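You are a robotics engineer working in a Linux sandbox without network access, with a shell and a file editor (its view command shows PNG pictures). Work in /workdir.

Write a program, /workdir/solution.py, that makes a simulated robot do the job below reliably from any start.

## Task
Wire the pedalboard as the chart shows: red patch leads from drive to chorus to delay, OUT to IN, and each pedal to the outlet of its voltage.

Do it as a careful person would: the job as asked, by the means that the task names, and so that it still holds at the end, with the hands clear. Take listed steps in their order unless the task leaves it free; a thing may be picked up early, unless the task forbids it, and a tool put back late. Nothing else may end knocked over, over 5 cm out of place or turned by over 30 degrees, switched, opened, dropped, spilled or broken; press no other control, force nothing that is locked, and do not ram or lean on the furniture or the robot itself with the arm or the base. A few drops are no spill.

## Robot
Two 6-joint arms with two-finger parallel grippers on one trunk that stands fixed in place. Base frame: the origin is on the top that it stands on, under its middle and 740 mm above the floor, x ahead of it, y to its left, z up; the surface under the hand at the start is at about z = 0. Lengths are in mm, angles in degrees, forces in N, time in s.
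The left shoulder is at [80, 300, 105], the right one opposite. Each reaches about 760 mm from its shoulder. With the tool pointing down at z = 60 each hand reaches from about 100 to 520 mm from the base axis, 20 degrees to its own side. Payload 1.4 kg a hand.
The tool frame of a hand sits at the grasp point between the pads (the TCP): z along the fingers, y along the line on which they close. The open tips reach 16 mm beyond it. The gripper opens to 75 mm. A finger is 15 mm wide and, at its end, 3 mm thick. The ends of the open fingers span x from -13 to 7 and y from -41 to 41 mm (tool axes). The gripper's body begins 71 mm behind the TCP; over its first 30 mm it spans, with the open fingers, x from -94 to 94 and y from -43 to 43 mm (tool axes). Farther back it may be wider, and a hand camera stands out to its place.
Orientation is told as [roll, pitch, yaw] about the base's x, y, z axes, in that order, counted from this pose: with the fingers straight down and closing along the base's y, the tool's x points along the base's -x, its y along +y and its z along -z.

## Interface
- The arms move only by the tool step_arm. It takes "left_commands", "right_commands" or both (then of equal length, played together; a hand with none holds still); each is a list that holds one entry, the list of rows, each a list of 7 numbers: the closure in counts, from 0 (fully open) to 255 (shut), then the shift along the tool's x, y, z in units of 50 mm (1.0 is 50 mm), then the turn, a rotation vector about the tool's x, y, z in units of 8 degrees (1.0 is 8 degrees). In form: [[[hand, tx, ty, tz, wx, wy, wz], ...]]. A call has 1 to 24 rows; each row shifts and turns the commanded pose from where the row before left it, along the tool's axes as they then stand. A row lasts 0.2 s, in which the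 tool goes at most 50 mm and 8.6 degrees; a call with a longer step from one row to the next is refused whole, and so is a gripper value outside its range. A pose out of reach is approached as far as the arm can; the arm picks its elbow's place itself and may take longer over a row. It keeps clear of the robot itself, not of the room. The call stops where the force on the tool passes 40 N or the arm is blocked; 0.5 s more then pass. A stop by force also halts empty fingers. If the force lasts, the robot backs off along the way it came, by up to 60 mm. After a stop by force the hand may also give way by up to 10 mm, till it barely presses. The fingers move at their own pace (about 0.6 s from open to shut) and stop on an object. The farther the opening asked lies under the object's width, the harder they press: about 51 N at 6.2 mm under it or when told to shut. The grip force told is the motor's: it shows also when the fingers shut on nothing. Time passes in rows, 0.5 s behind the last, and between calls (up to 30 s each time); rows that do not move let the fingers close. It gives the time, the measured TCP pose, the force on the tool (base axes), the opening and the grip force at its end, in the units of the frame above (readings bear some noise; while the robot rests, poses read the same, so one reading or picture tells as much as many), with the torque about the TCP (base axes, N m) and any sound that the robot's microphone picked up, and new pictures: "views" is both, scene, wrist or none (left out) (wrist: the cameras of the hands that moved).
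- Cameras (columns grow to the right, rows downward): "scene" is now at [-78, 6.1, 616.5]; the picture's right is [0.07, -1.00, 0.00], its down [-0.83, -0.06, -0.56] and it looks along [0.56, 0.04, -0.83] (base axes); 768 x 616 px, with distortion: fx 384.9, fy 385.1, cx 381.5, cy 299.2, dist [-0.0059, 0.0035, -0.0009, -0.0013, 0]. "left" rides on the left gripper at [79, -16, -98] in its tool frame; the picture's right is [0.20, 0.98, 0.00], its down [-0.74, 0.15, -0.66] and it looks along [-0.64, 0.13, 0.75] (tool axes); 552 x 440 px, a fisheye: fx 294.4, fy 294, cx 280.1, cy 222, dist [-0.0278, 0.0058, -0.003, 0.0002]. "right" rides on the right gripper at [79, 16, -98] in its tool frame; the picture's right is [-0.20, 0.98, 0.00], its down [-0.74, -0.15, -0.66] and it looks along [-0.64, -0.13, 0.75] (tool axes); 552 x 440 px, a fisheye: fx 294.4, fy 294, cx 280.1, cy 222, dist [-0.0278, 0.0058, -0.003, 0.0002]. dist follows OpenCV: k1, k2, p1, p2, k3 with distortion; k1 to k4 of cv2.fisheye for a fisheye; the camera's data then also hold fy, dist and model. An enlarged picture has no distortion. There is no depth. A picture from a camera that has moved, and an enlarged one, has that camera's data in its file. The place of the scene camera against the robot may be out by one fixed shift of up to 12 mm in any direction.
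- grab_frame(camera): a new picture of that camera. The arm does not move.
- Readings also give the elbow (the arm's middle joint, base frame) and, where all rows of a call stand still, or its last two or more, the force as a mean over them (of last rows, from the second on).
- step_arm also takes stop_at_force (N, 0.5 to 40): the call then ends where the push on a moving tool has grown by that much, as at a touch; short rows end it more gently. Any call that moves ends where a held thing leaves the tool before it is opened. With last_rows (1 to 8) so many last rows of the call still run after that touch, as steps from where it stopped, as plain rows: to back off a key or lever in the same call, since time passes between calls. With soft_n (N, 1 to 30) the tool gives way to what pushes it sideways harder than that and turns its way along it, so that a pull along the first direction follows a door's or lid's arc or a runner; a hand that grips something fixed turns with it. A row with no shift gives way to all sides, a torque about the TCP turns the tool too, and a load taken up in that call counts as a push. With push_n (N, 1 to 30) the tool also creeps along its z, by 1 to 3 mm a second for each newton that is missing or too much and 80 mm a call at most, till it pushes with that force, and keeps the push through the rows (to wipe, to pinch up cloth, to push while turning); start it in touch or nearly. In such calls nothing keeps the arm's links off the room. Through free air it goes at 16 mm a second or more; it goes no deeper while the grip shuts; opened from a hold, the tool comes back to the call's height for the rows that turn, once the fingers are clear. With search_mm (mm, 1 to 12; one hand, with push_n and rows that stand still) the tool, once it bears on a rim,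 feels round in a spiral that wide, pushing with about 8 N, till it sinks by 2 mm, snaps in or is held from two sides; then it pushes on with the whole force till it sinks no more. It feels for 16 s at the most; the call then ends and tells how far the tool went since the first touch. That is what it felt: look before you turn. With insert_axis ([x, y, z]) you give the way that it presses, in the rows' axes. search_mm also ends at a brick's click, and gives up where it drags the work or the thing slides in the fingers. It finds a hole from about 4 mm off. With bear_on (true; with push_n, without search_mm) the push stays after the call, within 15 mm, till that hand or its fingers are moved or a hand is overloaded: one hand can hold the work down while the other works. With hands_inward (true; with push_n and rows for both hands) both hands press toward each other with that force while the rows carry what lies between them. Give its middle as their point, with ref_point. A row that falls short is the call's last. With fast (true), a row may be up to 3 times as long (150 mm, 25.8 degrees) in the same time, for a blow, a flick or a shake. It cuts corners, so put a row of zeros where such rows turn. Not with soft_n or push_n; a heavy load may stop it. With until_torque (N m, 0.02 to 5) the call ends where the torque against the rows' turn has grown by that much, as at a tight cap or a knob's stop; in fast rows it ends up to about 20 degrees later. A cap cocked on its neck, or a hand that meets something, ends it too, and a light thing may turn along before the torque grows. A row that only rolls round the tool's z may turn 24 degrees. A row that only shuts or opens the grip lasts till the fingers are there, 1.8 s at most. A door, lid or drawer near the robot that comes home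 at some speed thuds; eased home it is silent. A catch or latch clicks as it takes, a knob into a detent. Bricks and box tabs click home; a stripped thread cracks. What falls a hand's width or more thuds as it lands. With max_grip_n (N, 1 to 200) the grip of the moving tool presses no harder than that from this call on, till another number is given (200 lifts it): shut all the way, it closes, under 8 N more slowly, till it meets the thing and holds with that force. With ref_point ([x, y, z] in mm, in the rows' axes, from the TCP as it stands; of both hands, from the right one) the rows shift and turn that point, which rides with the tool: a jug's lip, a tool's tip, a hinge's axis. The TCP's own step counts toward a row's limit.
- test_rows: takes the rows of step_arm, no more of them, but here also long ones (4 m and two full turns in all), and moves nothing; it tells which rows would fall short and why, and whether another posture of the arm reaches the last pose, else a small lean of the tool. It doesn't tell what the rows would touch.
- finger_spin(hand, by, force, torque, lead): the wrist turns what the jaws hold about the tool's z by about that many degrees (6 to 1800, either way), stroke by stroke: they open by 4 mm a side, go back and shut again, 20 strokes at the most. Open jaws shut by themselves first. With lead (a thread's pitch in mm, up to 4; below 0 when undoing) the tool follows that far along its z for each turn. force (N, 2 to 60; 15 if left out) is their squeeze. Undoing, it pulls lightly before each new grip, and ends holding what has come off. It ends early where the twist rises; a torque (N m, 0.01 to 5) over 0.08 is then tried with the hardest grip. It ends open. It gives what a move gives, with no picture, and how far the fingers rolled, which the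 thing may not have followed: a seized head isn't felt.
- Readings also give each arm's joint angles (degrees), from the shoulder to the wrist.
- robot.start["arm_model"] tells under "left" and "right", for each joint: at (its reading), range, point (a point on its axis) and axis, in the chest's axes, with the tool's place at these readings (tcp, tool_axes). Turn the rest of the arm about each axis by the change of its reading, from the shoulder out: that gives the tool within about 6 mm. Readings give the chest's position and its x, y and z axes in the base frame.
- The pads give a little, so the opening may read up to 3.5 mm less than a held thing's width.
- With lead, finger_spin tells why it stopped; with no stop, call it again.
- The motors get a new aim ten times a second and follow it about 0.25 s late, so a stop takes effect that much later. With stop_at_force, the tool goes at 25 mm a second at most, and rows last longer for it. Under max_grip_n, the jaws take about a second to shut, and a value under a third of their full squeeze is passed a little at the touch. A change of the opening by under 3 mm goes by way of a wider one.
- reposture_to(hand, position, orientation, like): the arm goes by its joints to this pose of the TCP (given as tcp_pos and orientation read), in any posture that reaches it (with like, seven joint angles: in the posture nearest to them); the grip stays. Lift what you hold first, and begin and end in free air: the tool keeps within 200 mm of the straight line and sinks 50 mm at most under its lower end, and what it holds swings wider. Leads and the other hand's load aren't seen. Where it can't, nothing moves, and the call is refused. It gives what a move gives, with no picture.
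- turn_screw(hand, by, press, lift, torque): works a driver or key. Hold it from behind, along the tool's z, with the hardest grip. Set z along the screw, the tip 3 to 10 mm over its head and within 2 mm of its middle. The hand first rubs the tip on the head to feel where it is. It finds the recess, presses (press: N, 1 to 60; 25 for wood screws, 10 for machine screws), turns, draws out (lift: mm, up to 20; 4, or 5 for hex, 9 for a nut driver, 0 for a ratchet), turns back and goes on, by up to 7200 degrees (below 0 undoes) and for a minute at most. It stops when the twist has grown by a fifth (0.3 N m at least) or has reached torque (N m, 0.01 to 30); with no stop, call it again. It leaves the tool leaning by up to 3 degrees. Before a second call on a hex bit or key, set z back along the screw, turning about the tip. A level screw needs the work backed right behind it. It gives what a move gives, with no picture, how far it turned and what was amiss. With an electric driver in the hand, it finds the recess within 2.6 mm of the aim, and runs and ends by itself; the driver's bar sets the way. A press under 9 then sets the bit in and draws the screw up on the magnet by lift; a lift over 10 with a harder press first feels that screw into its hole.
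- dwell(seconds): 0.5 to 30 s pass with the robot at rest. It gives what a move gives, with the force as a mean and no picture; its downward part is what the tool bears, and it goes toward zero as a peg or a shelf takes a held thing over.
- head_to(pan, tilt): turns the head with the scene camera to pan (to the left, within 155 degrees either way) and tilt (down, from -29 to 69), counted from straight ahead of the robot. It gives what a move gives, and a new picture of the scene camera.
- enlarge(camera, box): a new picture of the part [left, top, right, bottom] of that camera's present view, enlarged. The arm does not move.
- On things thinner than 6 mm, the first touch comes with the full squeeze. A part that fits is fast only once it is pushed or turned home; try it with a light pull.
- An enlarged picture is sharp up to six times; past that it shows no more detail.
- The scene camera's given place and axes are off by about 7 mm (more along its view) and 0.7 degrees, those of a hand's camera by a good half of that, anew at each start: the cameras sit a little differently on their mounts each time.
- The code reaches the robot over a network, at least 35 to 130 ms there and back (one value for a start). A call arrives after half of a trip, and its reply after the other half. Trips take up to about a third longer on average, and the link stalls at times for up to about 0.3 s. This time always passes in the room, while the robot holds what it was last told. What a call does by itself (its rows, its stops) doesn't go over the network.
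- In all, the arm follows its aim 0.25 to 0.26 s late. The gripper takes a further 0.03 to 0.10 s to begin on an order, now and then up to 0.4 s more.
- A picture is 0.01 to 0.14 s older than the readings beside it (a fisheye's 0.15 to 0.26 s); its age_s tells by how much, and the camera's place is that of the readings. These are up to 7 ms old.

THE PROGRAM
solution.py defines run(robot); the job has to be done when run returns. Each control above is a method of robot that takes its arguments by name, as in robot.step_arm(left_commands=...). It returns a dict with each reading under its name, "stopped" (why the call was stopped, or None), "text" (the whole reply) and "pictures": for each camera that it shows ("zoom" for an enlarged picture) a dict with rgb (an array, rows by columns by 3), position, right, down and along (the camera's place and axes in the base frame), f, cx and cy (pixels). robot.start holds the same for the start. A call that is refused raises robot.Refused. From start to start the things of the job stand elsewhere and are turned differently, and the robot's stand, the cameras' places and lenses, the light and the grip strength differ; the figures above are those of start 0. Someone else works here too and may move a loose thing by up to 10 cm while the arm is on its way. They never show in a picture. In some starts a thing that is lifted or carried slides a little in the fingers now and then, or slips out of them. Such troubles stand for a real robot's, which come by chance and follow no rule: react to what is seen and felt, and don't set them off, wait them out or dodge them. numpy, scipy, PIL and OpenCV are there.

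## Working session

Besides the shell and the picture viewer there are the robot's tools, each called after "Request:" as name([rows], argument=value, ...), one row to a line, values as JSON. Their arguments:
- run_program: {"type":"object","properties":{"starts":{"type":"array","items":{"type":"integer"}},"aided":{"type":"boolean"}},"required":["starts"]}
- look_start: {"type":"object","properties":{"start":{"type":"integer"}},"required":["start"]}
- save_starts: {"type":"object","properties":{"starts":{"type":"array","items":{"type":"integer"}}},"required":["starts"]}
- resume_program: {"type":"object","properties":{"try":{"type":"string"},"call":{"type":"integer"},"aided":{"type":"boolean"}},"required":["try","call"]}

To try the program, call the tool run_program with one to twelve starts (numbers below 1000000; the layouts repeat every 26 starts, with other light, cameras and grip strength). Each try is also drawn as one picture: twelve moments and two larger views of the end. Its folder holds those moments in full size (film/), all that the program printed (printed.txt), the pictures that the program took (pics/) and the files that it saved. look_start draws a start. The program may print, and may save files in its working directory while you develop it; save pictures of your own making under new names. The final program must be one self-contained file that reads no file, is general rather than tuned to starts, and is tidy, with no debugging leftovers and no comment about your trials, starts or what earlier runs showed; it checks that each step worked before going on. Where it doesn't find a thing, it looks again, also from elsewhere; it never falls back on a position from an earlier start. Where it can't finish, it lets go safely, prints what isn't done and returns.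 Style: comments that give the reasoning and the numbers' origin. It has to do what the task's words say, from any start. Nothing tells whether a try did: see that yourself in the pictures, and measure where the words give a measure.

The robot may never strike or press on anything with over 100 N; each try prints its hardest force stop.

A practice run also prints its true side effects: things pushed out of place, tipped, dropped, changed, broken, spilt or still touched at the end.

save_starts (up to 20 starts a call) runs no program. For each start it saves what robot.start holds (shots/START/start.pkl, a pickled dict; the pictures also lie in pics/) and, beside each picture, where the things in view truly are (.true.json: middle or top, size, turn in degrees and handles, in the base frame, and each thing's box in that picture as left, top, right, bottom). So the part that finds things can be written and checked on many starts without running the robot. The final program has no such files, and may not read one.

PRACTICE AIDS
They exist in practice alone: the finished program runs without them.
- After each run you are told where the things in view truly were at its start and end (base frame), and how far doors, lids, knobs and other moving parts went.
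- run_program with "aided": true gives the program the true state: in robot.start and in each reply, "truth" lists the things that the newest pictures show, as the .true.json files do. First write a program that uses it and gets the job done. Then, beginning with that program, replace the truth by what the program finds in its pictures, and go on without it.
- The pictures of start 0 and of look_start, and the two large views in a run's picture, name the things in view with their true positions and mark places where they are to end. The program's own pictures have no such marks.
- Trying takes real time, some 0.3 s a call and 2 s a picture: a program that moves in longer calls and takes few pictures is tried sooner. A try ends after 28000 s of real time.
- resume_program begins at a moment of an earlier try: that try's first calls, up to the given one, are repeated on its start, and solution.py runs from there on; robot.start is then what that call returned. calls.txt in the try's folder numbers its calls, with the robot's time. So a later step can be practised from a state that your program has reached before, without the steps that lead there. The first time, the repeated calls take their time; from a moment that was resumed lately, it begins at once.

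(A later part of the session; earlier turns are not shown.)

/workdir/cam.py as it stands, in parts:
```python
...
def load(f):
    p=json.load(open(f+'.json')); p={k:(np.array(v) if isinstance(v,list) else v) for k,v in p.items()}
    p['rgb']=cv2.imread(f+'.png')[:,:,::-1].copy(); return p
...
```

View /workdir/v/a.png

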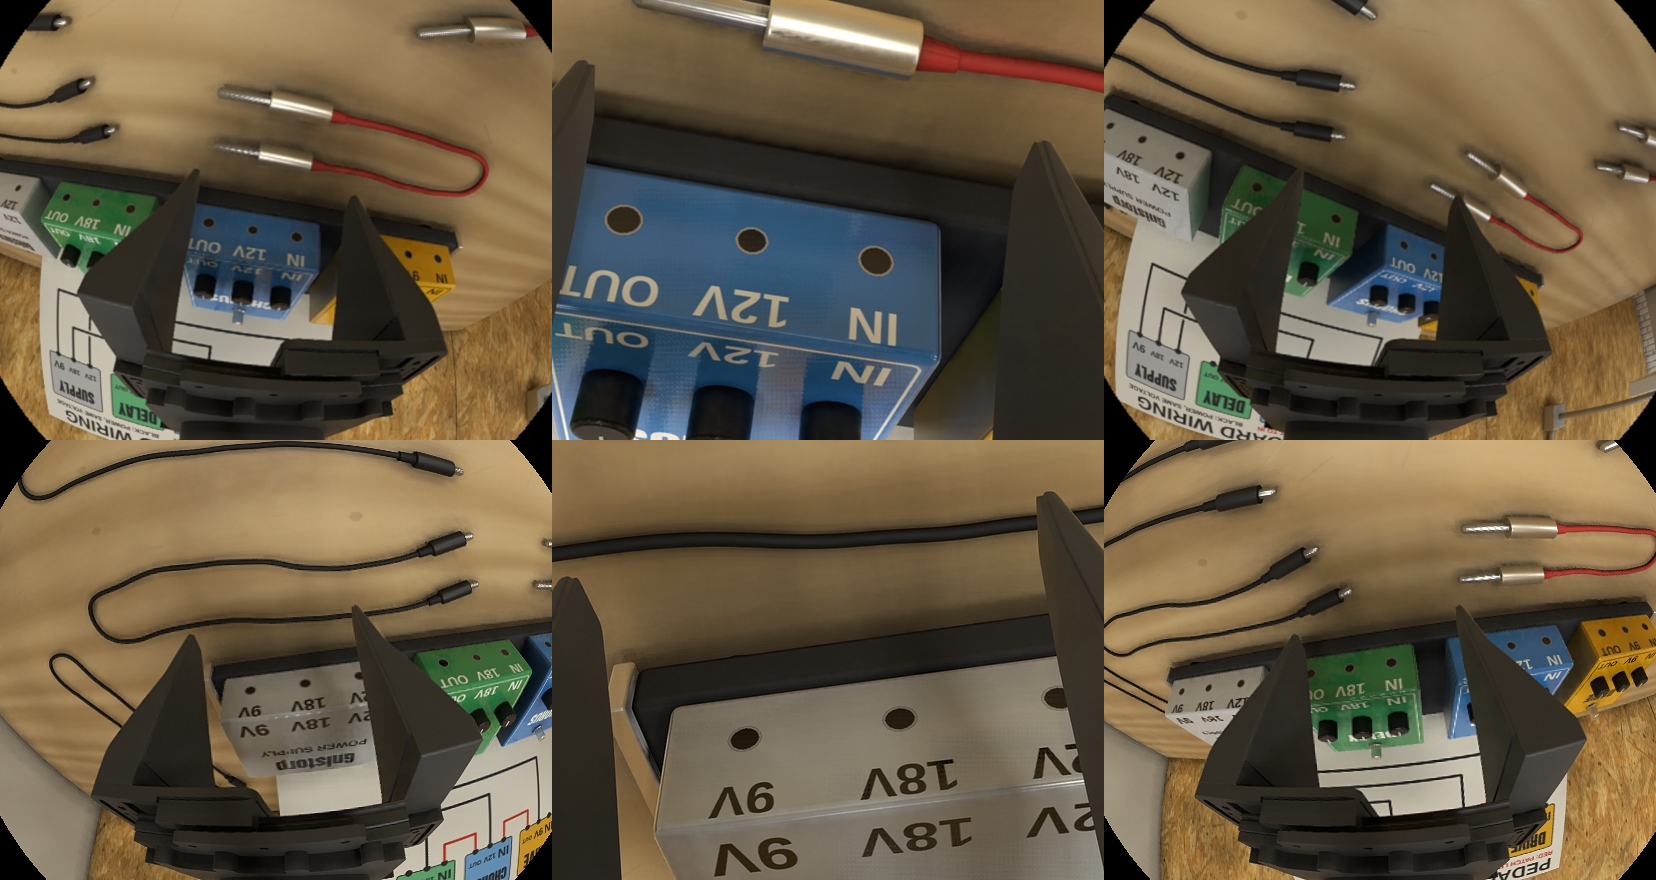

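```bash
cd /workdir; mkdir -p src; cat > src/10_view.py <<'EOF'
import numpy as np
import cv2
from scipy.optimize import least_squares
from scipy.spatial.transform import Rotation

X, Y, Z = np.eye(3)


def unit(v):
    return v / (np.linalg.norm(v, axis=-1, keepdims=True) + 1e-12)


def turn(rotvec_deg):
    return Rotation.from_rotvec(np.array(rotvec_deg, float), degrees=True).as_matrix()


def turn_of(R):
    return Rotation.from_matrix(R).as_rotvec(degrees=True)


class Pose:
    """A rigid placement: R holds the axes as columns, p the origin."""

    def __init__(self, R=np.eye(3), p=np.zeros(3)):
        self.R, self.p = np.array(R, float), np.array(p, float)

    def __matmul__(self, other):
        return Pose(self.R @ other.R, self(other.p))

    def __call__(self, points):
        return np.asarray(points, float) @ self.R.T + self.p

    def inv(self):
        return Pose(self.R.T, -self.R.T @ self.p)

    def nudged(self, d):
        """Shifted by d[:3] mm and turned about its own origin by d[3:] degrees (outer axes)."""
        return Pose(turn(d[3:]) @ self.R, self.p + d[:3])

    def shifted(self, d):
        return Pose(self.R, self.p + d)

    def minus(self, other):
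        return np.r_[self.p - other.p, turn_of(self.R @ other.R.T)]


class View:
    """A picture with its lens, and the camera's pose: as told by the robot, and as believed."""

    def __init__(self, pic):
        self.rgb = np.asarray(pic["rgb"], np.float32)
        self.f, self.fy = pic["f"], pic.get("fy", pic["f"])
        self.cx, self.cy = pic["cx"], pic["cy"]
        self.dist, self.fisheye = pic.get("dist"), pic.get("model") == "fisheye"
        axes = np.array([pic["right"], pic["down"], pic["along"]]).T
        self.told = Pose(Rotation.from_matrix(axes).as_matrix(), pic["position"])
        self.pose = self.told

    def lens(self, c):
        """Pixels of points given in the camera's axes."""
        x, y, z, d = c[..., 0], c[..., 1], c[..., 2], self.dist
        if self.fisheye:
            r = np.hypot(x, y) + 1e-9
            t = np.arctan2(r, z)
            t2 = t * t
            k = t * (1 + t2 * (d[0] + t2 * (d[1] + t2 * (d[2] + t2 * d[3])))) / r
            x, y = x * k, y * k
        else:
            z = np.maximum(z, 1e-3)
            x, y = x / z, y / z
            if d is not None:
                r2 = x * x + y * y
                k = 1 + r2 * (d[0] + r2 * (d[1] + r2 * d[4]))
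                x, y = (x * k + 2 * d[2] * x * y + d[3] * (r2 + 2 * x * x),
                        y * k + 2 * d[3] * x * y + d[2] * (r2 + 2 * y * y))
        return np.stack([self.f * x + self.cx, self.fy * y + self.cy], -1)

    def pixels(self, points, pose=None):
        return self.lens((pose or self.pose).inv()(points))

    def inside(self, px, margin=0):
        h, w = self.rgb.shape[:2]
        u, v = px[..., 0], px[..., 1]
        ok = (u >= margin) & (u <= w - 1 - margin) & (v >= margin) & (v <= h - 1 - margin)
        if self.fisheye:                          # the corners beyond the image circle are black
            ok &= np.hypot(u - self.cx, v - self.cy) < 0.97 * self.f - margin
        return ok

    def sample(self, points, image=None):
        """The picture's values at a 2-D grid of points; NaN where it doesn't reach."""
        px = self.pixels(points).astype(np.float32)
        out = cv2.remap(self.rgb if image is None else image, px[..., 0], px[..., 1], cv2.INTER_LINEAR)
        out[~self.inside(px)] = np.nan
        return out


def grid(centre, a, b, half_a, half_b, step):
    """Points of a flat patch: columns run along a, rows along b."""
    u = np.arange(-round(half_a / step), round(half_a / step) + 1) * step
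    v = np.arange(-round(half_b / step), round(half_b / step) + 1) * step
    return np.asarray(centre, float) + u[None, :, None] * a + v[:, None, None] * b


def peak(score):
    """Highest value of a 2-D map, and its place (column, row) from the middle, between pixels."""
    r, c = np.unravel_index(np.argmax(score), score.shape)
    h, w = score.shape
    if not (0 < r < h - 1 and 0 < c < w - 1):
        return -1.0, np.zeros(2)

    def vertex(a, b, c_):
        return 0.5 * (a - c_) / min(a - 2 * b + c_, -1e-9)
    return score[r, c], np.array([c - (w - 1) / 2 + vertex(*score[r, c - 1:c + 2]),
                                  r - (h - 1) / 2 + vertex(*score[r - 1:r + 2, c])])


EOF
cat > src/20_board.py <<'EOF'
# ---------------------------------------------------------------------------------------------
# The pedalboard. All work is planned in its frame: the origin is on the table under the middle
# of the boxes' front plane, x runs into the sockets, y to the left, z up. The sizes are the
# product's, measured in enlarged pictures against its overall length of 502 mm.
# ---------------------------------------------------------------------------------------------
DECK = 20.0                                       # top of the board under the boxes
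SOCKET_Z = 34.0
#         name      middle y  half width  depth  top   socket pitch
BOXES = {"drive": (187.0, 47.0, 118.0, 62.0, 30.0),
         "chorus": (69.0, 47.0, 118.0, 62.0, 30.0),
         "delay": (-49.0, 47.0, 118.0, 62.0, 30.0),
         "supply": (-177.0, 56.0, 80.0, 60.0, 36.0)}
PEDALS = ("drive", "chorus", "delay")
IN, POWER, OUT = 0, 1, 2                          # a pedal's sockets from left to right
SOCKETS = {(name, k): np.array([0.0, y + (1 - k) * pitch, SOCKET_Z])
           for name, (y, _, _, _, pitch) in BOXES.items() for k in range(3)}
STEP = 0.25                                       # mm per pixel of a rectified patch


def colour_maps(rgb):
    """How yellow, blue, green and black each pixel is (0 to 1), whatever the light's cast."""
    r, g, b = np.moveaxis(rgb + 4, -1, 0)
    top = rgb.max(-1)
    yellow = np.clip((0.34 - b / r) / 0.1, 0, 1) * (g > 0.5 * r) * (g < 1.1 * r) * (top > 50)
    blue = np.clip((b / r - 1.35) / 0.3, 0, 1) * (b > g) * (top > 50)
    green = np.clip((g / np.maximum(r, b) - 1.15) / 0.15, 0, 1) * (top > 40)
    black = np.clip((0.55 - top / np.percentile(top, 70)) / 0.15, 0, 1)
    return np.stack([yellow, blue, green, black]).astype(np.float32)


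def colour_model():
    """Points on the board, each with the colour map (index) that should light up there."""
    points, kinds = [], []
    for kind, name in enumerate(PEDALS):
        y, half, depth, top, _ = BOXES[name]
        for dy in np.linspace(3 - half, half - 3, 9):
            for x, z in ((0, DECK + 2), (0, DECK + 8), (0, 44), (0, top - 2), (24, top), (depth - 6, top)):
                points.append((x, y + dy, z))
                kinds.append(kind)
    for y in np.linspace(-240, 240, 40):
        for z in (5, DECK - 3):
            points.append((-4, y, z))
            kinds.append(3)
    return np.array(points, float), np.array(kinds)


def coarse_register(view, spread_mm, spread_deg):
    """Move the camera's pose till the coloured boxes fall on their colours (a cross-entropy
    search). Returns the share of the model's points that then agree."""
    maps = np.stack([cv2.GaussianBlur(m, (0, 0), 1.2) for m in colour_maps(view.rgb)])
    points, kinds = colour_model()
    weight = np.where(kinds == 3, 0.4, 1.0)       # black is also the colour of leads and fingers
    rng = np.random.default_rng(0)
    sigma = np.r_[np.ones(3) * spread_mm, np.ones(3) * spread_deg]
    mean, cov = np.zeros(6), np.diag(sigma ** 2)
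    for _ in range(14):
        d = rng.multivariate_normal(mean, cov, 500)
        c = np.einsum("nij,nmi->nmj", turn(d[:, 3:]) @ view.pose.R, points - (view.pose.p + d[:, None, :3]))
        px = view.lens(c)
        ok = view.inside(px)
        u, v = np.moveaxis(np.rint(px * ok[..., None]).astype(int), -1, 0)
        agree = (maps[kinds, v, u] * ok) @ weight / weight.sum()
        best = d[np.argsort(0.002 * ((d / sigma) ** 2).sum(1) - agree)[:50]]
        mean, cov = best.mean(0), 1.3 * np.cov(best.T) + np.diag((0.02 * sigma) ** 2)
    view.pose = view.pose.nudged(mean)
    return agree.max()


def hole_template():
    """A socket as it looks from the front: a dark disc of about 6.5 mm in a bright face."""
    r = np.linalg.norm(grid(np.zeros(3), Y, Z, 6.5, 6.5, STEP), axis=-1)
    return cv2.GaussianBlur((r > 3.2).astype(np.float32), (0, 0), 0.4 / STEP)


class Mark:
    """A flat patch of the board with a known look, which a camera can find again."""

    def __init__(self, centre, a, b, look, socket=None):
        self.centre, self.a, self.b, self.look, self.socket = np.array(centre, float), a, b, look, socket

    def find(self, view, reach, image):
        """Where the patch shows in the picture (pixel), looking up to reach mm around."""
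        h, w = self.look.shape
        patch = view.sample(grid(self.centre, self.a, self.b, (w // 2) * STEP + reach,
                                 (h // 2) * STEP + reach, STEP), image)
        if np.isnan(patch).mean() > 0.25:
            return None
        patch[np.isnan(patch)] = np.nanmedian(patch)
        value, shift = peak(cv2.matchTemplate(patch, self.look, cv2.TM_CCOEFF_NORMED))
        if value < 0.8:
            return None
        return view.pixels(self.centre + STEP * (shift[0] * self.a + shift[1] * self.b))


HOLES = [Mark(p, Y, Z, hole_template(), key) for key, p in SOCKETS.items()]


def tones(view):
    """One grey picture for holes and one for print. Holes are dark in the strongest colour
    channel; the print is white or black, which stands out best in red on every box."""
    return np.ascontiguousarray(view.rgb.max(-1)), np.ascontiguousarray(view.rgb[..., 0])


def register(views, marks, prior_mm, prior_deg, reaches=(6, 2.5)):
    """Refine the common pose of pictures from one camera place by the marks that they show.
    The believed pose counts as a weak measurement. Returns the marks found, and their pixels."""
    start, found = views[0].pose, []
    sigma = np.r_[np.ones(3) * prior_mm, np.ones(3) * prior_deg]
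    images = [tones(v) for v in views]
    d = np.zeros(6)
    for reach in reaches:
        found = [(v, m, px) for v, (holes, ink) in zip(views, images) for m in marks
                 for px in [m.find(v, reach, holes if m.socket else ink)] if px is not None]
        if len(found) < 3:
            break

        def misses(d_):                           # in mm at the mark's distance
            pose = start.nudged(d_)
            return np.array([(v.pixels(m.centre, pose) - px) * np.linalg.norm(m.centre - pose.p) / v.f
                             for v, m, px in found])
        for scale in (5, 1.5):                    # marks are good to about 0.2 mm
            d = least_squares(lambda d_: np.r_[misses(d_).ravel() / 0.2, d_ / sigma], d,
                              loss="cauchy", f_scale=scale).x
        found = [f for f, miss in zip(found, misses(d)) if np.linalg.norm(miss) < 0.9]
        for v in views:
            v.pose = start.nudged(d)
    return found


def print_marks(views):
    """The printed labels as the scene camera shows them now, to be found by the hand cameras.
    They stay in sight when the sockets are filled."""
    spots = []
    for (name, _), p in SOCKETS.items():
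        spots.append(((0, p[1], 53.0), Y, Z, 13, 6))
        spots.append(((12.0, p[1], BOXES[name][3]), Y, X, 13, 7))
    marks = []
    for centre, a, b, half_a, half_b in spots:
        for view in views:
            look = view.sample(grid(centre, a, b, half_a, half_b, STEP), tones(view)[1])
            if not np.isnan(look).any():
                marks.append(Mark(centre, a, b, cv2.GaussianBlur(look, (0, 0), 0.3 / STEP)))
                break
    return marks


EOF
cat > dev.py <<'EOF'
import glob, pickle, json, sys, os
_src=''.join(open(f).read() for f in sorted(glob.glob('/workdir/src/*.py')))
open('/workdir/all_src.py','w').write(_src)
exec(compile(_src,'/workdir/all_src.py','exec'))
np.set_printoptions(precision=2,suppress=True,linewidth=220)
def loadpic(f):
    f=f[:-4] if f.endswith('.png') else f
    p=json.load(open(f+'.json')); p['rgb']=cv2.imread(f+'.png')[:,:,::-1].copy(); return p
def loadlog(run):
    d=glob.glob(f'/workdir/runs/{run}*')[0]
    log=pickle.load(open(d+'/log.pkl','rb'))
    fs={}
    for f in sorted(glob.glob(d+'/pics/*.png'),key=lambda f:int(os.path.basename(f).split('_')[0])):
        fs.setdefault(f[:-4].split('_')[-1],[]).append(f)
    for n,k,r in log:
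        for c,p in r.get('pictures',{}).items():
            p['file']=fs[c].pop(0)
    return log
def V(p):
    if 'rgb' not in p: p=dict(p,rgb=cv2.imread(p['file'])[:,:,::-1].copy())
    return View(p)
def save(im,name='a'):
    cv2.imwrite(f'/workdir/v/{name}.png',np.nan_to_num(im).clip(0,255).astype(np.uint8)[...,::-1] if im.ndim==3 else np.nan_to_num(im).clip(0,255).astype(np.uint8))
def tile(ims,cols):
    h=max(i.shape[0] for i in ims);w=max(i.shape[1] for i in ims)
    out=np.zeros((h*((len(ims)+cols-1)//cols),w*min(cols,len(ims)),3),np.float32)
    for k,i in enumerate(ims):
        if i.ndim==2:i=np.dstack([i]*3)
        out[k//cols*h:k//cols*h+i.shape[0],k%cols*w:k%cols*w+i.shape[1]]=np.nan_to_num(i)
    return out
EOF
cat > t1.py <<'EOF'
from dev import *
import time
log=loadlog('004')
s=V(log[0][2]['pictures']['scene'])
B=Pose(np.eye(3),[391,83,0])
s.pose=B.inv()@s.told
t=time.time();print(coarse_register(s,10,1),s.pose.minus(B.inv()@s.told),time.time()-t)
zs=[V(r['pictures']['zoom']) for n,k,r in log if n=='enlarge' and k['camera']=='scene']
for z in zs: z.pose=Pose(z.told.R,s.pose.p+ 0); z.pose=s.pose
f=register(zs,HOLES,10,0.5,(8,3));print(len(f),zs[0].pose.minus(B.inv()@s.told))
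for v,m,px in f: print(m.socket,(v.pixels(m.centre)-px)/3)
ims=[]
for z,y in zip(zs,(128,-120)):
    a=z.sample(grid((0,y,35),-Y,-Z,130,40,0.33)); b=z.sample(grid((55,y,62),-Y,-X,130,70,0.33)); ims.append(np.vstack([b,a]))
save(tile(ims,2))
EOF
python3 t1.py
```

```text
0.8874732304784746 [-23.59  -9.08  13.89  -0.97  -0.12  -0.2 ] 0.2557060718536377
12 [-4.05 -0.98 -8.95 -1.06 -0.15 -0.42]
('drive', 0) [0.02 0.01]
('drive', 1) [ 0.02 -0.  ]
('drive', 2) [ 0.03 -0.  ]
('chorus', 0) [-0.01  0.  ]
('chorus', 1) [-0.02 -0.02]
('chorus', 2) [-0.08 -0.05]
('delay', 0) [0.03 0.02]
('delay', 1) [-0.02  0.03]
('delay', 2) [0.01 0.01]
('supply', 0) [0.03 0.01]
('supply', 1) [ 0.01 -0.01]
('supply', 2) [-0.01 -0.01]
```

View /workdir/v/a.png

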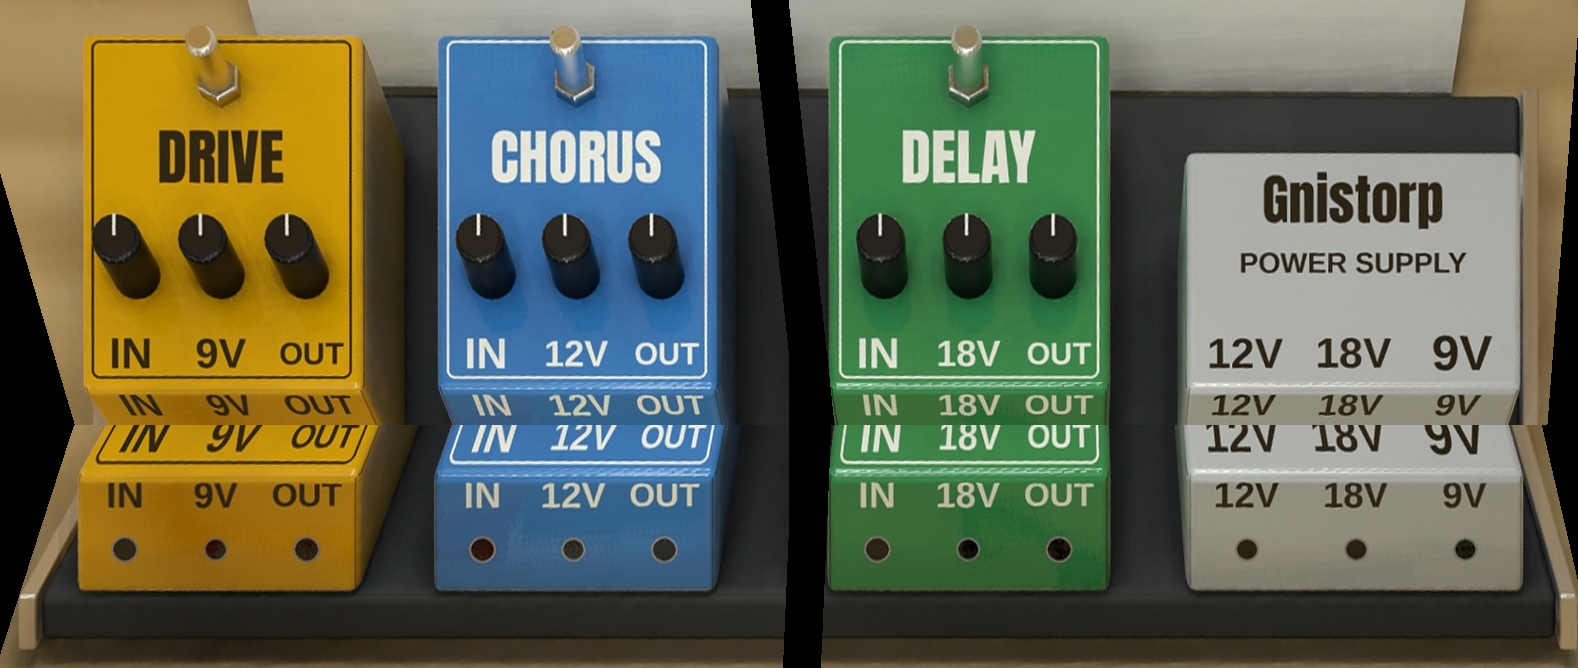

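```bash
cd /workdir; sed -i 's/118.0, 62.0, 30.0/114.0, 60.0, 30.0/; s/(0, p\[1\], 53.0), Y, Z, 13, 6/(0, p[1], 52.0), Y, Z, 13, 5.5/; s/(12.0, p\[1\], BOXES\[name\]\[3\]), Y, X, 13, 7/(11.0, p[1], BOXES[name][3]), Y, X, 13, 7/' src/20_board.py; cat > t1.py <<'EOF'
from dev import *
import time
log=loadlog('004')
s=V(log[0][2]['pictures']['scene'])
B=Pose(np.eye(3),[391,83,-6])
s.pose=B.inv()@s.told
zs=[V(r['pictures']['zoom']) for n,k,r in log if n=='enlarge' and k['camera']=='scene']
for z in zs: z.pose=s.pose
f=register(zs,HOLES,10,0.5,(8,3));print(len(f),zs[0].pose.minus(B.inv()@s.told))
marks=print_marks(zs)
out=[]
for i,(n,k,r) in enumerate(log):
    if n=='enlarge' and k['camera']!='scene':
        h=k['camera'];v=V(log[i-1][2]['pictures'][h]);z=V(r['pictures']['zoom'])
        v.pose=B.inv()@v.told
        t=time.time();a=coarse_register(v,6,3); c=v.pose
        f=register([v],HOLES+marks,10,4); p1=v.pose; z.pose=p1
        f2=register([z],HOLES+marks,10,4)
        res=np.array([(v.pixels(m.centre)-px)*np.linalg.norm(m.centre-v.pose.p)/v.f for _,m,px in f])
        print(h,round(a,2),c.minus(p1),len(f),res.std(0),p1.minus(B.inv()@v.told),len(f2),z.pose.minus(p1),round(time.time()-t,2))
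        out.append((h,v,z,len(f)))
pickle.dump([(h,v.pose.R,v.pose.p) for h,v,z,n in out],open('v/poses.pkl','wb'))
ims=[]
for j in (1,2,3,6,8,9):
    h,v,z,n=out[j]
    ims.append(v.sample(grid((0,60 if j<5 else -100,30),-Y,-Z,130,45,0.33)))
    for zz in (0,10,20,60): ims[-1][int((75-zz)/.33),::8]=255
save(tile(ims,2))
# table height from plug positions in two views
for zz in (0,5,10,15,20):
    a=out[1][1].sample(grid((-60,70,zz),Y,X,45,35,0.5)).mean(-1);b=zs[0].sample(grid((-60,70,zz),Y,X,60,50,0.5)).mean(-1)
    b=s.sample(grid((-60,70,zz),Y,X,60,50,0.5)).mean(-1) if 0 else b
    s.pose=zs[0].pose; b=s.sample(grid((-60,70,zz),Y,X,60,50,0.5)).mean(-1)
    print(zz,peak(cv2.matchTemplate(np.nan_to_num(b),np.nan_to_num(a),cv2.TM_CCOEFF_NORMED)))
EOF
python3 t1.py
```

```text
0 [0. 0. 0. 0. 0. 0.]
left 0.73 [-12.83   0.24  11.35   0.69  -0.11   0.35] 8 [0.04 0.04] [ -1.45   5.   -11.4   -1.62  -1.68   0.11] 3 [-0.38  0.08  0.23 -0.18  0.05 -0.06] 0.38
left 0.69 [-9.83 -5.13  5.35  0.39 -0.15  0.51] 9 [0.02 0.02] [ -2.03   4.18 -10.75  -1.3   -0.62  -0.32] 3 [ 0.09 -0.61 -0.19  0.02  0.06  0.05] 0.37
left 0.75 [-8.72 -2.26  6.54  0.59 -0.09  0.41] 10 [0.04 0.06] [ -0.66   3.79 -11.23  -1.16  -0.61  -0.31] 3 [ 0.23  0.14 -0.36 -0.04  0.08 -0.2 ] 0.4
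left 0.58 [-6.04 14.67 29.73 -2.81  6.23 -4.35] 3 [0.05 0.06] [ -7.99 -14.11 -35.56   1.32  -7.28   3.85] 3 [-2.56 10.98  1.27 -1.37  0.03 -2.58] 0.38
left 0.55 [-7.18 -3.25  4.02  0.26 -0.07  0.54] 7 [0.03 0.07] [ -3.98   2.72 -12.77  -1.15  -0.96  -0.25] 3 [-0.03 -0.28 -0.12 -0.02  0.09 -0.09] 0.35
left 0.64 [0. 0. 0. 0. 0. 0.] 2 [0.92 0.23] [-3.07 16.45  5.26 -2.31  0.2  -1.16] 0 [0. 0. 0. 0. 0. 0.] 0.25
right 0.42 [0. 0. 0. 0. 0. 0.] 2 [1.11 0.13] [-5.59 -8.2  -2.4   1.73  0.05  2.57] 0 [0. 0. 0. 0. 0. 0.] 0.26
right 0.55 [-11.43  -7.99   6.24  -0.16  -0.35   0.5 ] 6 [0.04 0.06] [  2.49   1.57 -13.9    0.32  -0.92   2.52] 2 [0. 0. 0. 0. 0. 0.] 0.3
right 0.66 [-3.1  -0.35  2.31 -0.41  0.01 -0.42] 2 [0.03 0.05] [  0.45 -11.86  -3.25   0.6   -0.12   3.02] 0 [0. 0. 0. 0. 0. 0.] 0.31
right 0.8 [-9.34  0.76  5.27 -0.5  -0.15 -0.35] 10 [0.03 0.02] [  2.86   1.99 -16.11   0.12  -1.39   2.27] 2 [0. 0. 0. 0. 0. 0.] 0.33
right 0.53 [-12.84  -9.26   6.35   0.56  -0.34   1.43] 7 [0.02 0.04] [  3.41   1.43 -14.32   0.25  -0.73   2.19] 4 [-0.57 -0.58  0.19  0.09  0.1   0.03] 0.36
0 (-1.0, array([0., 0.]))
5 (-1.0, array([0., 0.]))
10 (-1.0, array([0., 0.]))
15 (-1.0, array([0., 0.]))
20 (-1.0, array([0., 0.]))
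```

View /workdir/v/a.png

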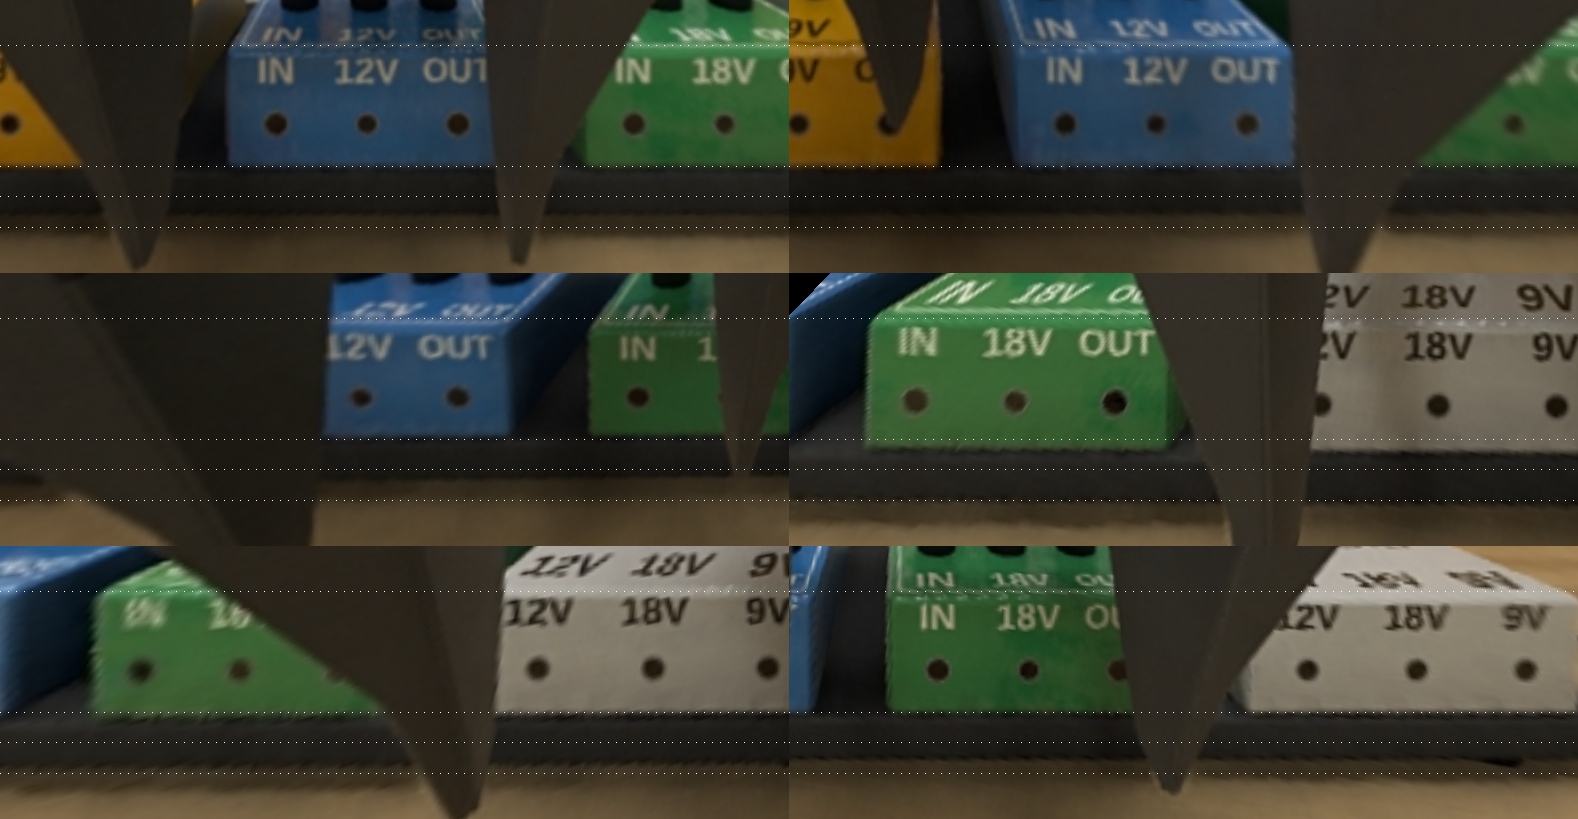

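```bash
cd /workdir; python3 - <<'EOF'
import re
s=open('src/20_board.py').read()
a=s.index('def colour_model'); b=s.index('def hole_template')
s=s[:a]+'''def colour_model():
    """Points on the pedals and just around them, the colour map (index) to read at each, and a
    weight: above zero where that colour should show, below zero where it should not."""
    model = []
    for kind, name in enumerate(PEDALS):
        y, half, depth, top, _ = BOXES[name]
        for dy in np.linspace(2 - half, half - 2, 9):
            for x, z, w in ((0, DECK + 2, 1), (0, DECK + 7, 1), (0, DECK - 2, -1), (0, DECK - 7, -1),
                            (0, top - 17, 1), (22, top, 0.5), (depth - 5, top, 0.5), (depth + 5, top, -0.5)):
                model.append((x, y + dy, z, kind, w))
        for side in (-1, 1):
            for z in (DECK + 2, DECK + 5, DECK + 8):
                model += [(0, y + side * (half + dy), z, kind, -np.sign(dy)) for dy in (-6, -2, 2, 6)]
    model = np.array(model)
    return model[:, :3], model[:, 3].astype(int), model[:, 4] / model[:, 4].clip(0).sum()


def coarse_register(view, spread_mm, spread_deg):
    """Move the camera's pose till the coloured boxes fall on their colours (a cross-entropy
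    search). Returns the share of the model's points that then agree."""
    maps = np.stack([cv2.GaussianBlur(m, (0, 0), 1.2) for m in colour_maps(view.rgb)])
    points, kinds, weight = colour_model()
    rng = np.random.default_rng(0)
    sigma = np.r_[np.ones(3) * spread_mm, np.ones(3) * spread_deg]
    mean, cov = np.zeros(6), np.diag(sigma ** 2)
    for _ in range(18):
        d = rng.multivariate_normal(mean, cov, 500)
        px = view.lens((points - (view.pose.p + d[:, None, :3])) @ (turn(d[:, 3:]) @ view.pose.R))
        ok = view.inside(px)
        u, v = np.moveaxis(np.rint(px * ok[..., None]).astype(int), -1, 0)
        agree = (maps[kinds, v, u] * ok) @ weight
        best = d[np.argsort(0.004 * ((d / sigma) ** 2).sum(1) - agree)[:50]]
        mean, cov = best.mean(0), 1.3 * np.cov(best.T) + np.diag((0.02 * sigma) ** 2)
    view.pose = view.pose.nudged(mean)
    return agree.max()


'''+s[b:]
s=s.replace('''    black = np.clip((0.55 - top / np.percentile(top, 70)) / 0.15, 0, 1)
    return np.stack([yellow, blue, green, black])''','''    return np.stack([yellow, blue, green])''').replace('yellow, blue, green and black each','yellow, blue and green each')
open('src/20_board.py','w').write(s)
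EOF
cat > t1.py <<'EOF'
from dev import *
import time
log=loadlog('004')
s=V(log[0][2]['pictures']['scene'])
B=Pose(np.eye(3),[391,83,4])
s.pose=B.inv()@s.told
print(coarse_register(s,10,0.7),s.pose.minus(B.inv()@s.told))
zs=[V(r['pictures']['zoom']) for n,k,r in log if n=='enlarge' and k['camera']=='scene']
for z in zs: z.pose=s.pose
f=register(zs,HOLES,10,0.5,(8,3));print(len(f),zs[0].pose.minus(B.inv()@s.told))
marks=print_marks(zs); s.pose=zs[0].pose
out=[]
for i,(n,k,r) in enumerate(log):
    if n=='enlarge' and k['camera']!='scene':
        h=k['camera'];v=V(log[i-1][2]['pictures'][h]);z=V(r['pictures']['zoom'])
        v.pose=B.inv()@v.told
        t=time.time();a=coarse_register(v,6,3); c=v.pose
        f=register([v],HOLES+marks,10,4); p1=v.pose; z.pose=p1
        f2=register([z],HOLES+marks,10,4)
        res=np.array([(v.pixels(m.centre)-px)*np.linalg.norm(m.centre-v.pose.p)/v.f for _,m,px in f])
        print(h,round(a,2),c.minus(p1),len(f),res.std(0),p1.minus(B.inv()@v.told),len(f2),z.pose.minus(p1),round(time.time()-t,2))
        out.append((h,v,z,len(f)))
for j,c in ((1,(-60,70)),(2,(-60,70)),(3,(-60,-70)),(7,(-60,-70)),(9,(-60,-70))):
  o=[]
  for zz in (0,4,8,12,16):
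    a=out[j][1].sample(grid((*c,zz),Y,X,35,35,0.5)).mean(-1); b=s.sample(grid((*c,zz),Y,X,50,50,0.5)).mean(-1)
    o.append(peak(cv2.matchTemplate(np.nan_to_num(b),np.nan_to_num(a),cv2.TM_CCOEFF_NORMED))[1]/2)
  print(j,*o)
EOF
python3 t1.py
```

```text
0.7251856398368751 [ -4.61 -11.11  -0.75  -0.67   0.07   0.15]
12 [-1.84 -1.33 -3.24 -1.04  0.06 -0.4 ]
left 0.67 [-2.73  0.38  4.8  -0.11  0.55 -0.  ] 16 [0.28 0.11] [-0.87  3.98  0.31 -1.43 -1.23  0.27] 8 [ 1.74 -2.04  1.65  0.35  0.8   0.32] 0.43
left 0.67 [-5.2  -0.93 -0.99  0.14 -1.03  0.28] 17 [0.14 0.07] [-0.77  3.99  1.58 -1.29  0.14 -0.29] 8 [-0.24 -1.34  0.35  0.28  0.12  0.12] 0.42
left 0.72 [-5.53 -1.46  1.57  0.22 -0.53  0.37] 17 [0.16 0.2 ] [ 0.28  3.25  0.39 -1.09 -0.16 -0.26] 6 [-6.88 -6.49  0.39  1.21 -0.91  1.4 ] 0.45
left 0.5 [-4.85 -2.14 -2.06  0.16 -1.12  0.26] 15 [0.21 0.27] [-1.49  2.57  1.96 -1.17  0.42 -0.1 ] 9 [-4.42  2.11 -1.73 -0.6  -1.09 -0.67] 0.41
left 0.53 [-5.88 -1.87 -3.31 -0.11 -1.18  0.45] 14 [0.16 0.22] [-1.19  2.12  2.24 -1.09  0.25 -0.16] 8 [-0.57 -0.32  0.19  0.12  0.08 -0.18] 0.42
left 0.54 [ 2.89  1.49  4.7  -0.42  1.39 -0.14] 9 [0.13 0.07] [-6.77  3.03 -3.09 -0.96 -2.87  0.24] 0 [0. 0. 0. 0. 0. 0.] 0.3
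right 0.37 [-5.41 -0.21  1.43 -0.49 -0.93 -0.02] 13 [0.13 0.12] [ 3.68  2.5  -2.13  0.73 -0.68  2.11] 6 [-0.48 -1.35  0.72  0.2   0.21  0.3 ] 0.36
right 0.5 [-4.72 -2.22 -0.5  -0.02 -0.91  0.37] 12 [0.14 0.26] [ 3.61  2.17 -0.96  0.21 -0.06  2.39] 6 [-0.51 -2.94  0.84  0.33  0.26  0.71] 0.39
right 0.55 [ -2.17 -11.69   5.85  -0.06   0.26   0.73] 14 [0.13 0.15] [ 3.93  4.05 -2.7   0.15 -1.15  2.24] 8 [-6.18  5.58  1.66 -1.31 -0.67 -1.43] 0.39
right 0.73 [-5.54  0.67  2.93 -0.26 -0.14 -0.21] 19 [0.13 0.28] [ 4.81  1.91 -2.82  0.13 -0.35  2.28] 6 [-1.5  -1.51  1.45  0.56  0.18  0.09] 0.42
right 0.5 [-4.31 -1.49  3.04  0.09  0.09  0.19] 17 [0.18 0.35] [ 2.9   0.85 -4.62  0.32 -0.89  2.27] 10 [-5.11 -1.28 -4.13  0.32 -1.37  0.2 ] 0.46
1 [1.25 0.61] [0.78 0.82] [0.12 1.04] [-0.43  1.28] [-1.06  1.59]
2 [ 2.73 -0.11] [-0.08 -0.22] [-3.31 -0.35] [-4.2  -0.41] [-13.43  -0.63]
3 [0.57 0.68] [0.16 0.89] [0.23 0.91] [0.71 0.73] [0.56 0.57]
7 [0.8  0.45] [2.08 0.67] [2.9  0.86] [4.12 0.87] [5.48 0.61]
9 [-0.52  0.51] [-2.39  0.99] [-4.55  1.39] [-5.98  1.53] [-7.92  1.59]
```

```bash
cd /workdir; cat >> t1.py <<'EOF'
obs=[];cams=[]
for h,v,z,n in out:
    if n<12: continue
    f=register([v],HOLES+marks,10,4); z.pose=v.pose; ci=len(cams); cams.append(v.pose)
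    obs+=[(ci,v,m,px) for _,m,px in f]
    hz=tones(z)
    obs+=[(ci,z,m,px) for m in HOLES+marks for px in [m.find(z,2.5,hz[0] if m.socket else hz[1])] if px is not None]
ci=len(cams);cams.append(zs[0].pose)
obs+=[(ci,v,m,px) for v,m,px in register(zs,HOLES,10,0.5)]
for m in marks:
    z=zs[0] if m.centre[1]>10 else zs[1]
    obs.append((ci,z,m,z.pixels(m.centre)))
idx={id(m):i for i,m in enumerate(marks)}
def res(x):
    P=[c.nudged(x[6*i:6*i+6]) for i,c in enumerate(cams)]; D=x[6*len(cams):].reshape(-1,3)
    return np.r_[np.concatenate([(v.pixels(m.centre+(D[idx[id(m)]] if not m.socket else 0),P[ci])-px)*np.linalg.norm(m.centre-P[ci].p)/v.f for ci,v,m,px in obs]),D.ravel()*0.003]
x=least_squares(res,np.zeros(6*len(cams)+3*len(marks)),loss='soft_l1',f_scale=0.1).x
print(res(x)[:2*len(obs)].std())
print(x[:6*len(cams)].reshape(-1,6))
D=x[6*len(cams):].reshape(-1,3)
print(np.c_[D[0::2],D[1::2]])
EOF
python3 t1.py | tail -24
```

```text
0.17764695930988253
[[146.75   0.98  59.59  -0.3   47.91  -0.04]
 [133.52  -0.15  85.08   0.02  47.65   0.03]
 [156.22   0.18  79.49  -0.04  46.73   0.01]
 [143.47  -0.57  82.09   0.1   47.97   0.06]
 [179.47   0.76 115.46  -0.21  47.26  -0.07]
 [142.59  -0.67  57.47   0.17  47.84  -0.03]
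 [131.6   -0.44  85.68   0.12  47.42  -0.03]
 [159.4   -0.69  74.24   0.11  48.86  -0.08]
 [140.95  -0.13  87.95   0.03  47.78   0.01]
 [166.93   0.69 110.72  -0.06  47.35  -0.19]
 [579.89   1.66 160.56  -0.12  47.73  -0.03]]
[[ 13.16   0.44  -6.88  15.34   1.18 -19.43]
 [ 13.22   0.23  -6.44  15.36   1.01 -19.3 ]
 [ 13.26   0.29  -6.53  15.39   1.14 -19.9 ]
 [ 13.28   0.21  -6.43  15.55   0.83 -19.14]
 [ 13.28   0.23  -6.39  15.59   0.85 -19.15]
 [ 13.28   0.2   -6.43  15.59   0.77 -19.19]
 [ 13.27   0.05  -6.48  15.42   0.22 -18.99]
 [ 13.24   0.04  -6.48  15.44   0.18 -18.82]
 [ 13.25  -0.02  -6.44  15.41   0.05 -18.98]
 [ 13.21  -0.08  -6.62  15.44  -0.08 -18.85]
 [ 13.22  -0.1   -6.61  15.48  -0.27 -18.81]
 [ 13.21  -0.19  -6.66  15.45  -0.45 -18.9 ]]
```

```bash
cd /workdir; sed -i 's/114.0, 60.0, 30.0/114.0, 58.2, 30.0/; s/80.0, 60.0, 36.0/80.0, 58.2, 36.0/' src/20_board.py; python3 - <<'EOF'
s=open('t1.py').read()
s=s.replace("marks=print_marks(zs);","""marks=print_marks(zs)
for c,ha,hb in [((76,187,58.2),22,11),((76,69,58.2),30,11),((76,-49,58.2),24,11),((62,-177,58.2),32,10),((42,-177,58.2),38,6),((110,187+40,58.2),6,6),((110,69-40,58.2),6,6)]:
    z=zs[0] if c[1]>10 else zs[1]
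    marks.append(Mark(c,Y,X,cv2.GaussianBlur(z.sample(grid(c,Y,X,ha,hb,STEP),tones(z)[1]),(0,0),1.2)))
pass;""")
s=s.replace("D.ravel()*0.003]","D.ravel()*0.003,x[6*len(cams)-2]*10]").replace("print(np.c_[D[0::2],D[1::2]])","print(np.c_[D[0:24:2],D[1:24:2]]);print(D[24:],[sum(m is mm for _,_,mm,_ in obs) for m in marks[24:]])")
open('t1.py','w').write(s)
EOF
python3 t1.py
```

```text
0.7210967437813862 [-2.73 -9.79 -1.23 -0.75  0.17  0.14]
12 [-0.94 -1.29 -2.5  -1.04  0.15 -0.4 ]
left 0.66 [-1.81 -2.07  5.69  0.36  0.93  0.34] 19 [0.16 0.04] [-0.79  4.4  -0.08 -1.52 -1.27  0.2 ] 10 [ 1.28 -0.38  1.37  0.02  0.65 -0.04] 0.4
left 0.67 [-3.72 -0.65  0.46  0.12 -0.47  0.24] 17 [0.16 0.07] [-0.48  3.98  2.05 -1.29  0.3  -0.29] 10 [-0.45 -0.26 -0.77  0.02 -0.17 -0.06] 0.41
left 0.72 [-3.59 -1.07  3.17  0.16  0.05  0.28] 18 [0.13 0.07] [ 0.69  3.43  0.77 -1.12  0.   -0.26] 10 [-0.56  0.01 -0.51  0.06 -0.11 -0.2 ] 0.44
left 0.51 [-3.18 -2.12 -0.3   0.11 -0.52  0.33] 17 [0.08 0.11] [-1.15  2.41  2.16 -1.13  0.53 -0.07] 10 [ 0.08 -0.26 -0.37 -0.09 -0.03  0.  ] 0.43
left 0.53 [-4.29 -1.46 -1.77 -0.12 -0.73  0.39] 13 [0.16 0.08] [-0.96  2.02  2.83 -1.08  0.39 -0.14] 10 [-0.8   0.03 -1.72 -0.02 -0.29 -0.16] 0.43
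left 0.54 [-2.52 -1.73  3.41  0.31  0.2   0.16] 11 [0.18 0.08] [-0.23  3.72 -1.28 -1.26 -1.55  0.03] 0 [0. 0. 0. 0. 0. 0.] 0.34
right 0.38 [-4.3   1.09  1.69 -0.5  -0.57 -0.17] 17 [0.11 0.05] [ 4.17  2.   -2.22  0.84 -0.57  2.21] 8 [-0.01 -0.8  -0.14  0.09  0.1   0.09] 0.38
right 0.5 [-3.8  -2.21  0.57 -0.02 -0.53  0.35] 13 [0.12 0.1 ] [ 4.42  1.82 -0.18  0.29  0.27  2.46] 6 [ 0.96 -1.75  2.52  0.11  0.92  0.42] 0.41
right 0.56 [ -1.28 -11.51   4.33   0.08   0.18   0.84] 18 [0.13 0.14] [ 4.57  4.04 -2.29  0.17 -0.96  2.26] 11 [ 0.11 -0.23  0.43 -0.15  0.18  0.  ] 0.43
right 0.74 [-4.26  0.88  3.11 -0.28  0.07 -0.22] 21 [0.11 0.1 ] [ 5.62  2.01 -1.65  0.13  0.06  2.26] 7 [-0.53 -0.14 -0.04  0.13  0.01 -0.13] 0.41
right 0.51 [-4.99 -1.43  0.86  0.13 -0.41  0.15] 18 [0.08 0.09] [ 5.26  1.09 -1.16  0.29  0.1   2.24] 13 [-1.32 -0.18 -1.05  0.09 -0.25 -0.05] 0.39
1 [1.27 0.61] [0.8  0.81] [0.14 1.02] [-0.41  1.25] [-1.04  1.56]
2 [ 2.69 -0.06] [-0.17 -0.17] [-3.3 -0.3] [-4.23 -0.38] [-13.46  -0.61]
3 [0.58 0.69] [0.17 0.89] [0.24 0.91] [0.72 0.72] [0.56 0.55]
7 [0.73 0.5 ] [1.98 0.58] [3.19 0.73] [4.36 0.59] [5.34 0.38]
9 [-0.39  0.57] [-2.29  1.02] [-4.53  1.38] [-6.01  1.48] [-8.01  1.49]
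0.18404388058576968
[[ 2.51  0.6   1.48 -0.17  0.87 -0.1 ]
 [ 0.29 -0.18 -0.12  0.01  0.06  0.04]
 [ 1.24 -0.26  1.97  0.02  0.65  0.06]
 [ 0.75 -0.44  0.1   0.01  0.18  0.08]
 [ 0.52  0.9  -1.91 -0.2  -0.22 -0.17]
 [ 0.53 -0.22  0.62  0.07  0.31 -0.05]
 [-0.17 -0.21 -0.43  0.08 -0.05 -0.03]
 [ 1.06 -0.55  1.77  0.05  0.66 -0.06]
 [ 0.47 -0.22  0.37  0.03  0.19  0.03]
 [-0.29  0.46 -0.1   0.07  0.01 -0.17]
 [-0.15  1.2   0.28 -0.07  0.   -0.06]]
[[ 0.69  0.42 -0.75  0.41  0.22 -0.41]
 [ 0.45  0.22 -0.42  0.24  0.12 -0.23]
 [ 0.55  0.3  -0.49  0.48  0.25 -0.44]
 [ 0.49  0.18 -0.38  0.49  0.22 -0.19]
 [ 0.51  0.22 -0.39  0.31  0.35 -0.03]
 [ 0.55  0.2  -0.43  0.37  0.36 -0.07]
 [ 0.47  0.07 -0.42  0.33  0.04 -0.17]
 [ 0.45  0.04 -0.46  0.28  0.04 -0.15]
 [ 0.45 -0.02 -0.46  0.19  0.03 -0.11]
 [ 0.58 -0.08 -0.63  0.28 -0.03 -0.25]
 [ 0.58 -0.1  -0.6   0.39 -0.02 -0.25]
 [ 0.6  -0.18 -0.63  0.38 -0.09 -0.25]]
[[ 0.96  0.45 -0.87]
 [ 1.57  0.47 -1.31]
 [ 0.06  0.01  0.06]
 [ 0.7  -0.16 -0.61]
 [ 0.39 -0.01 -0.25]
 [ 0.04 -0.02  0.03]
 [ 0.63  0.48 -0.53]] [2, 2, 1, 7, 5, 1, 5]
```

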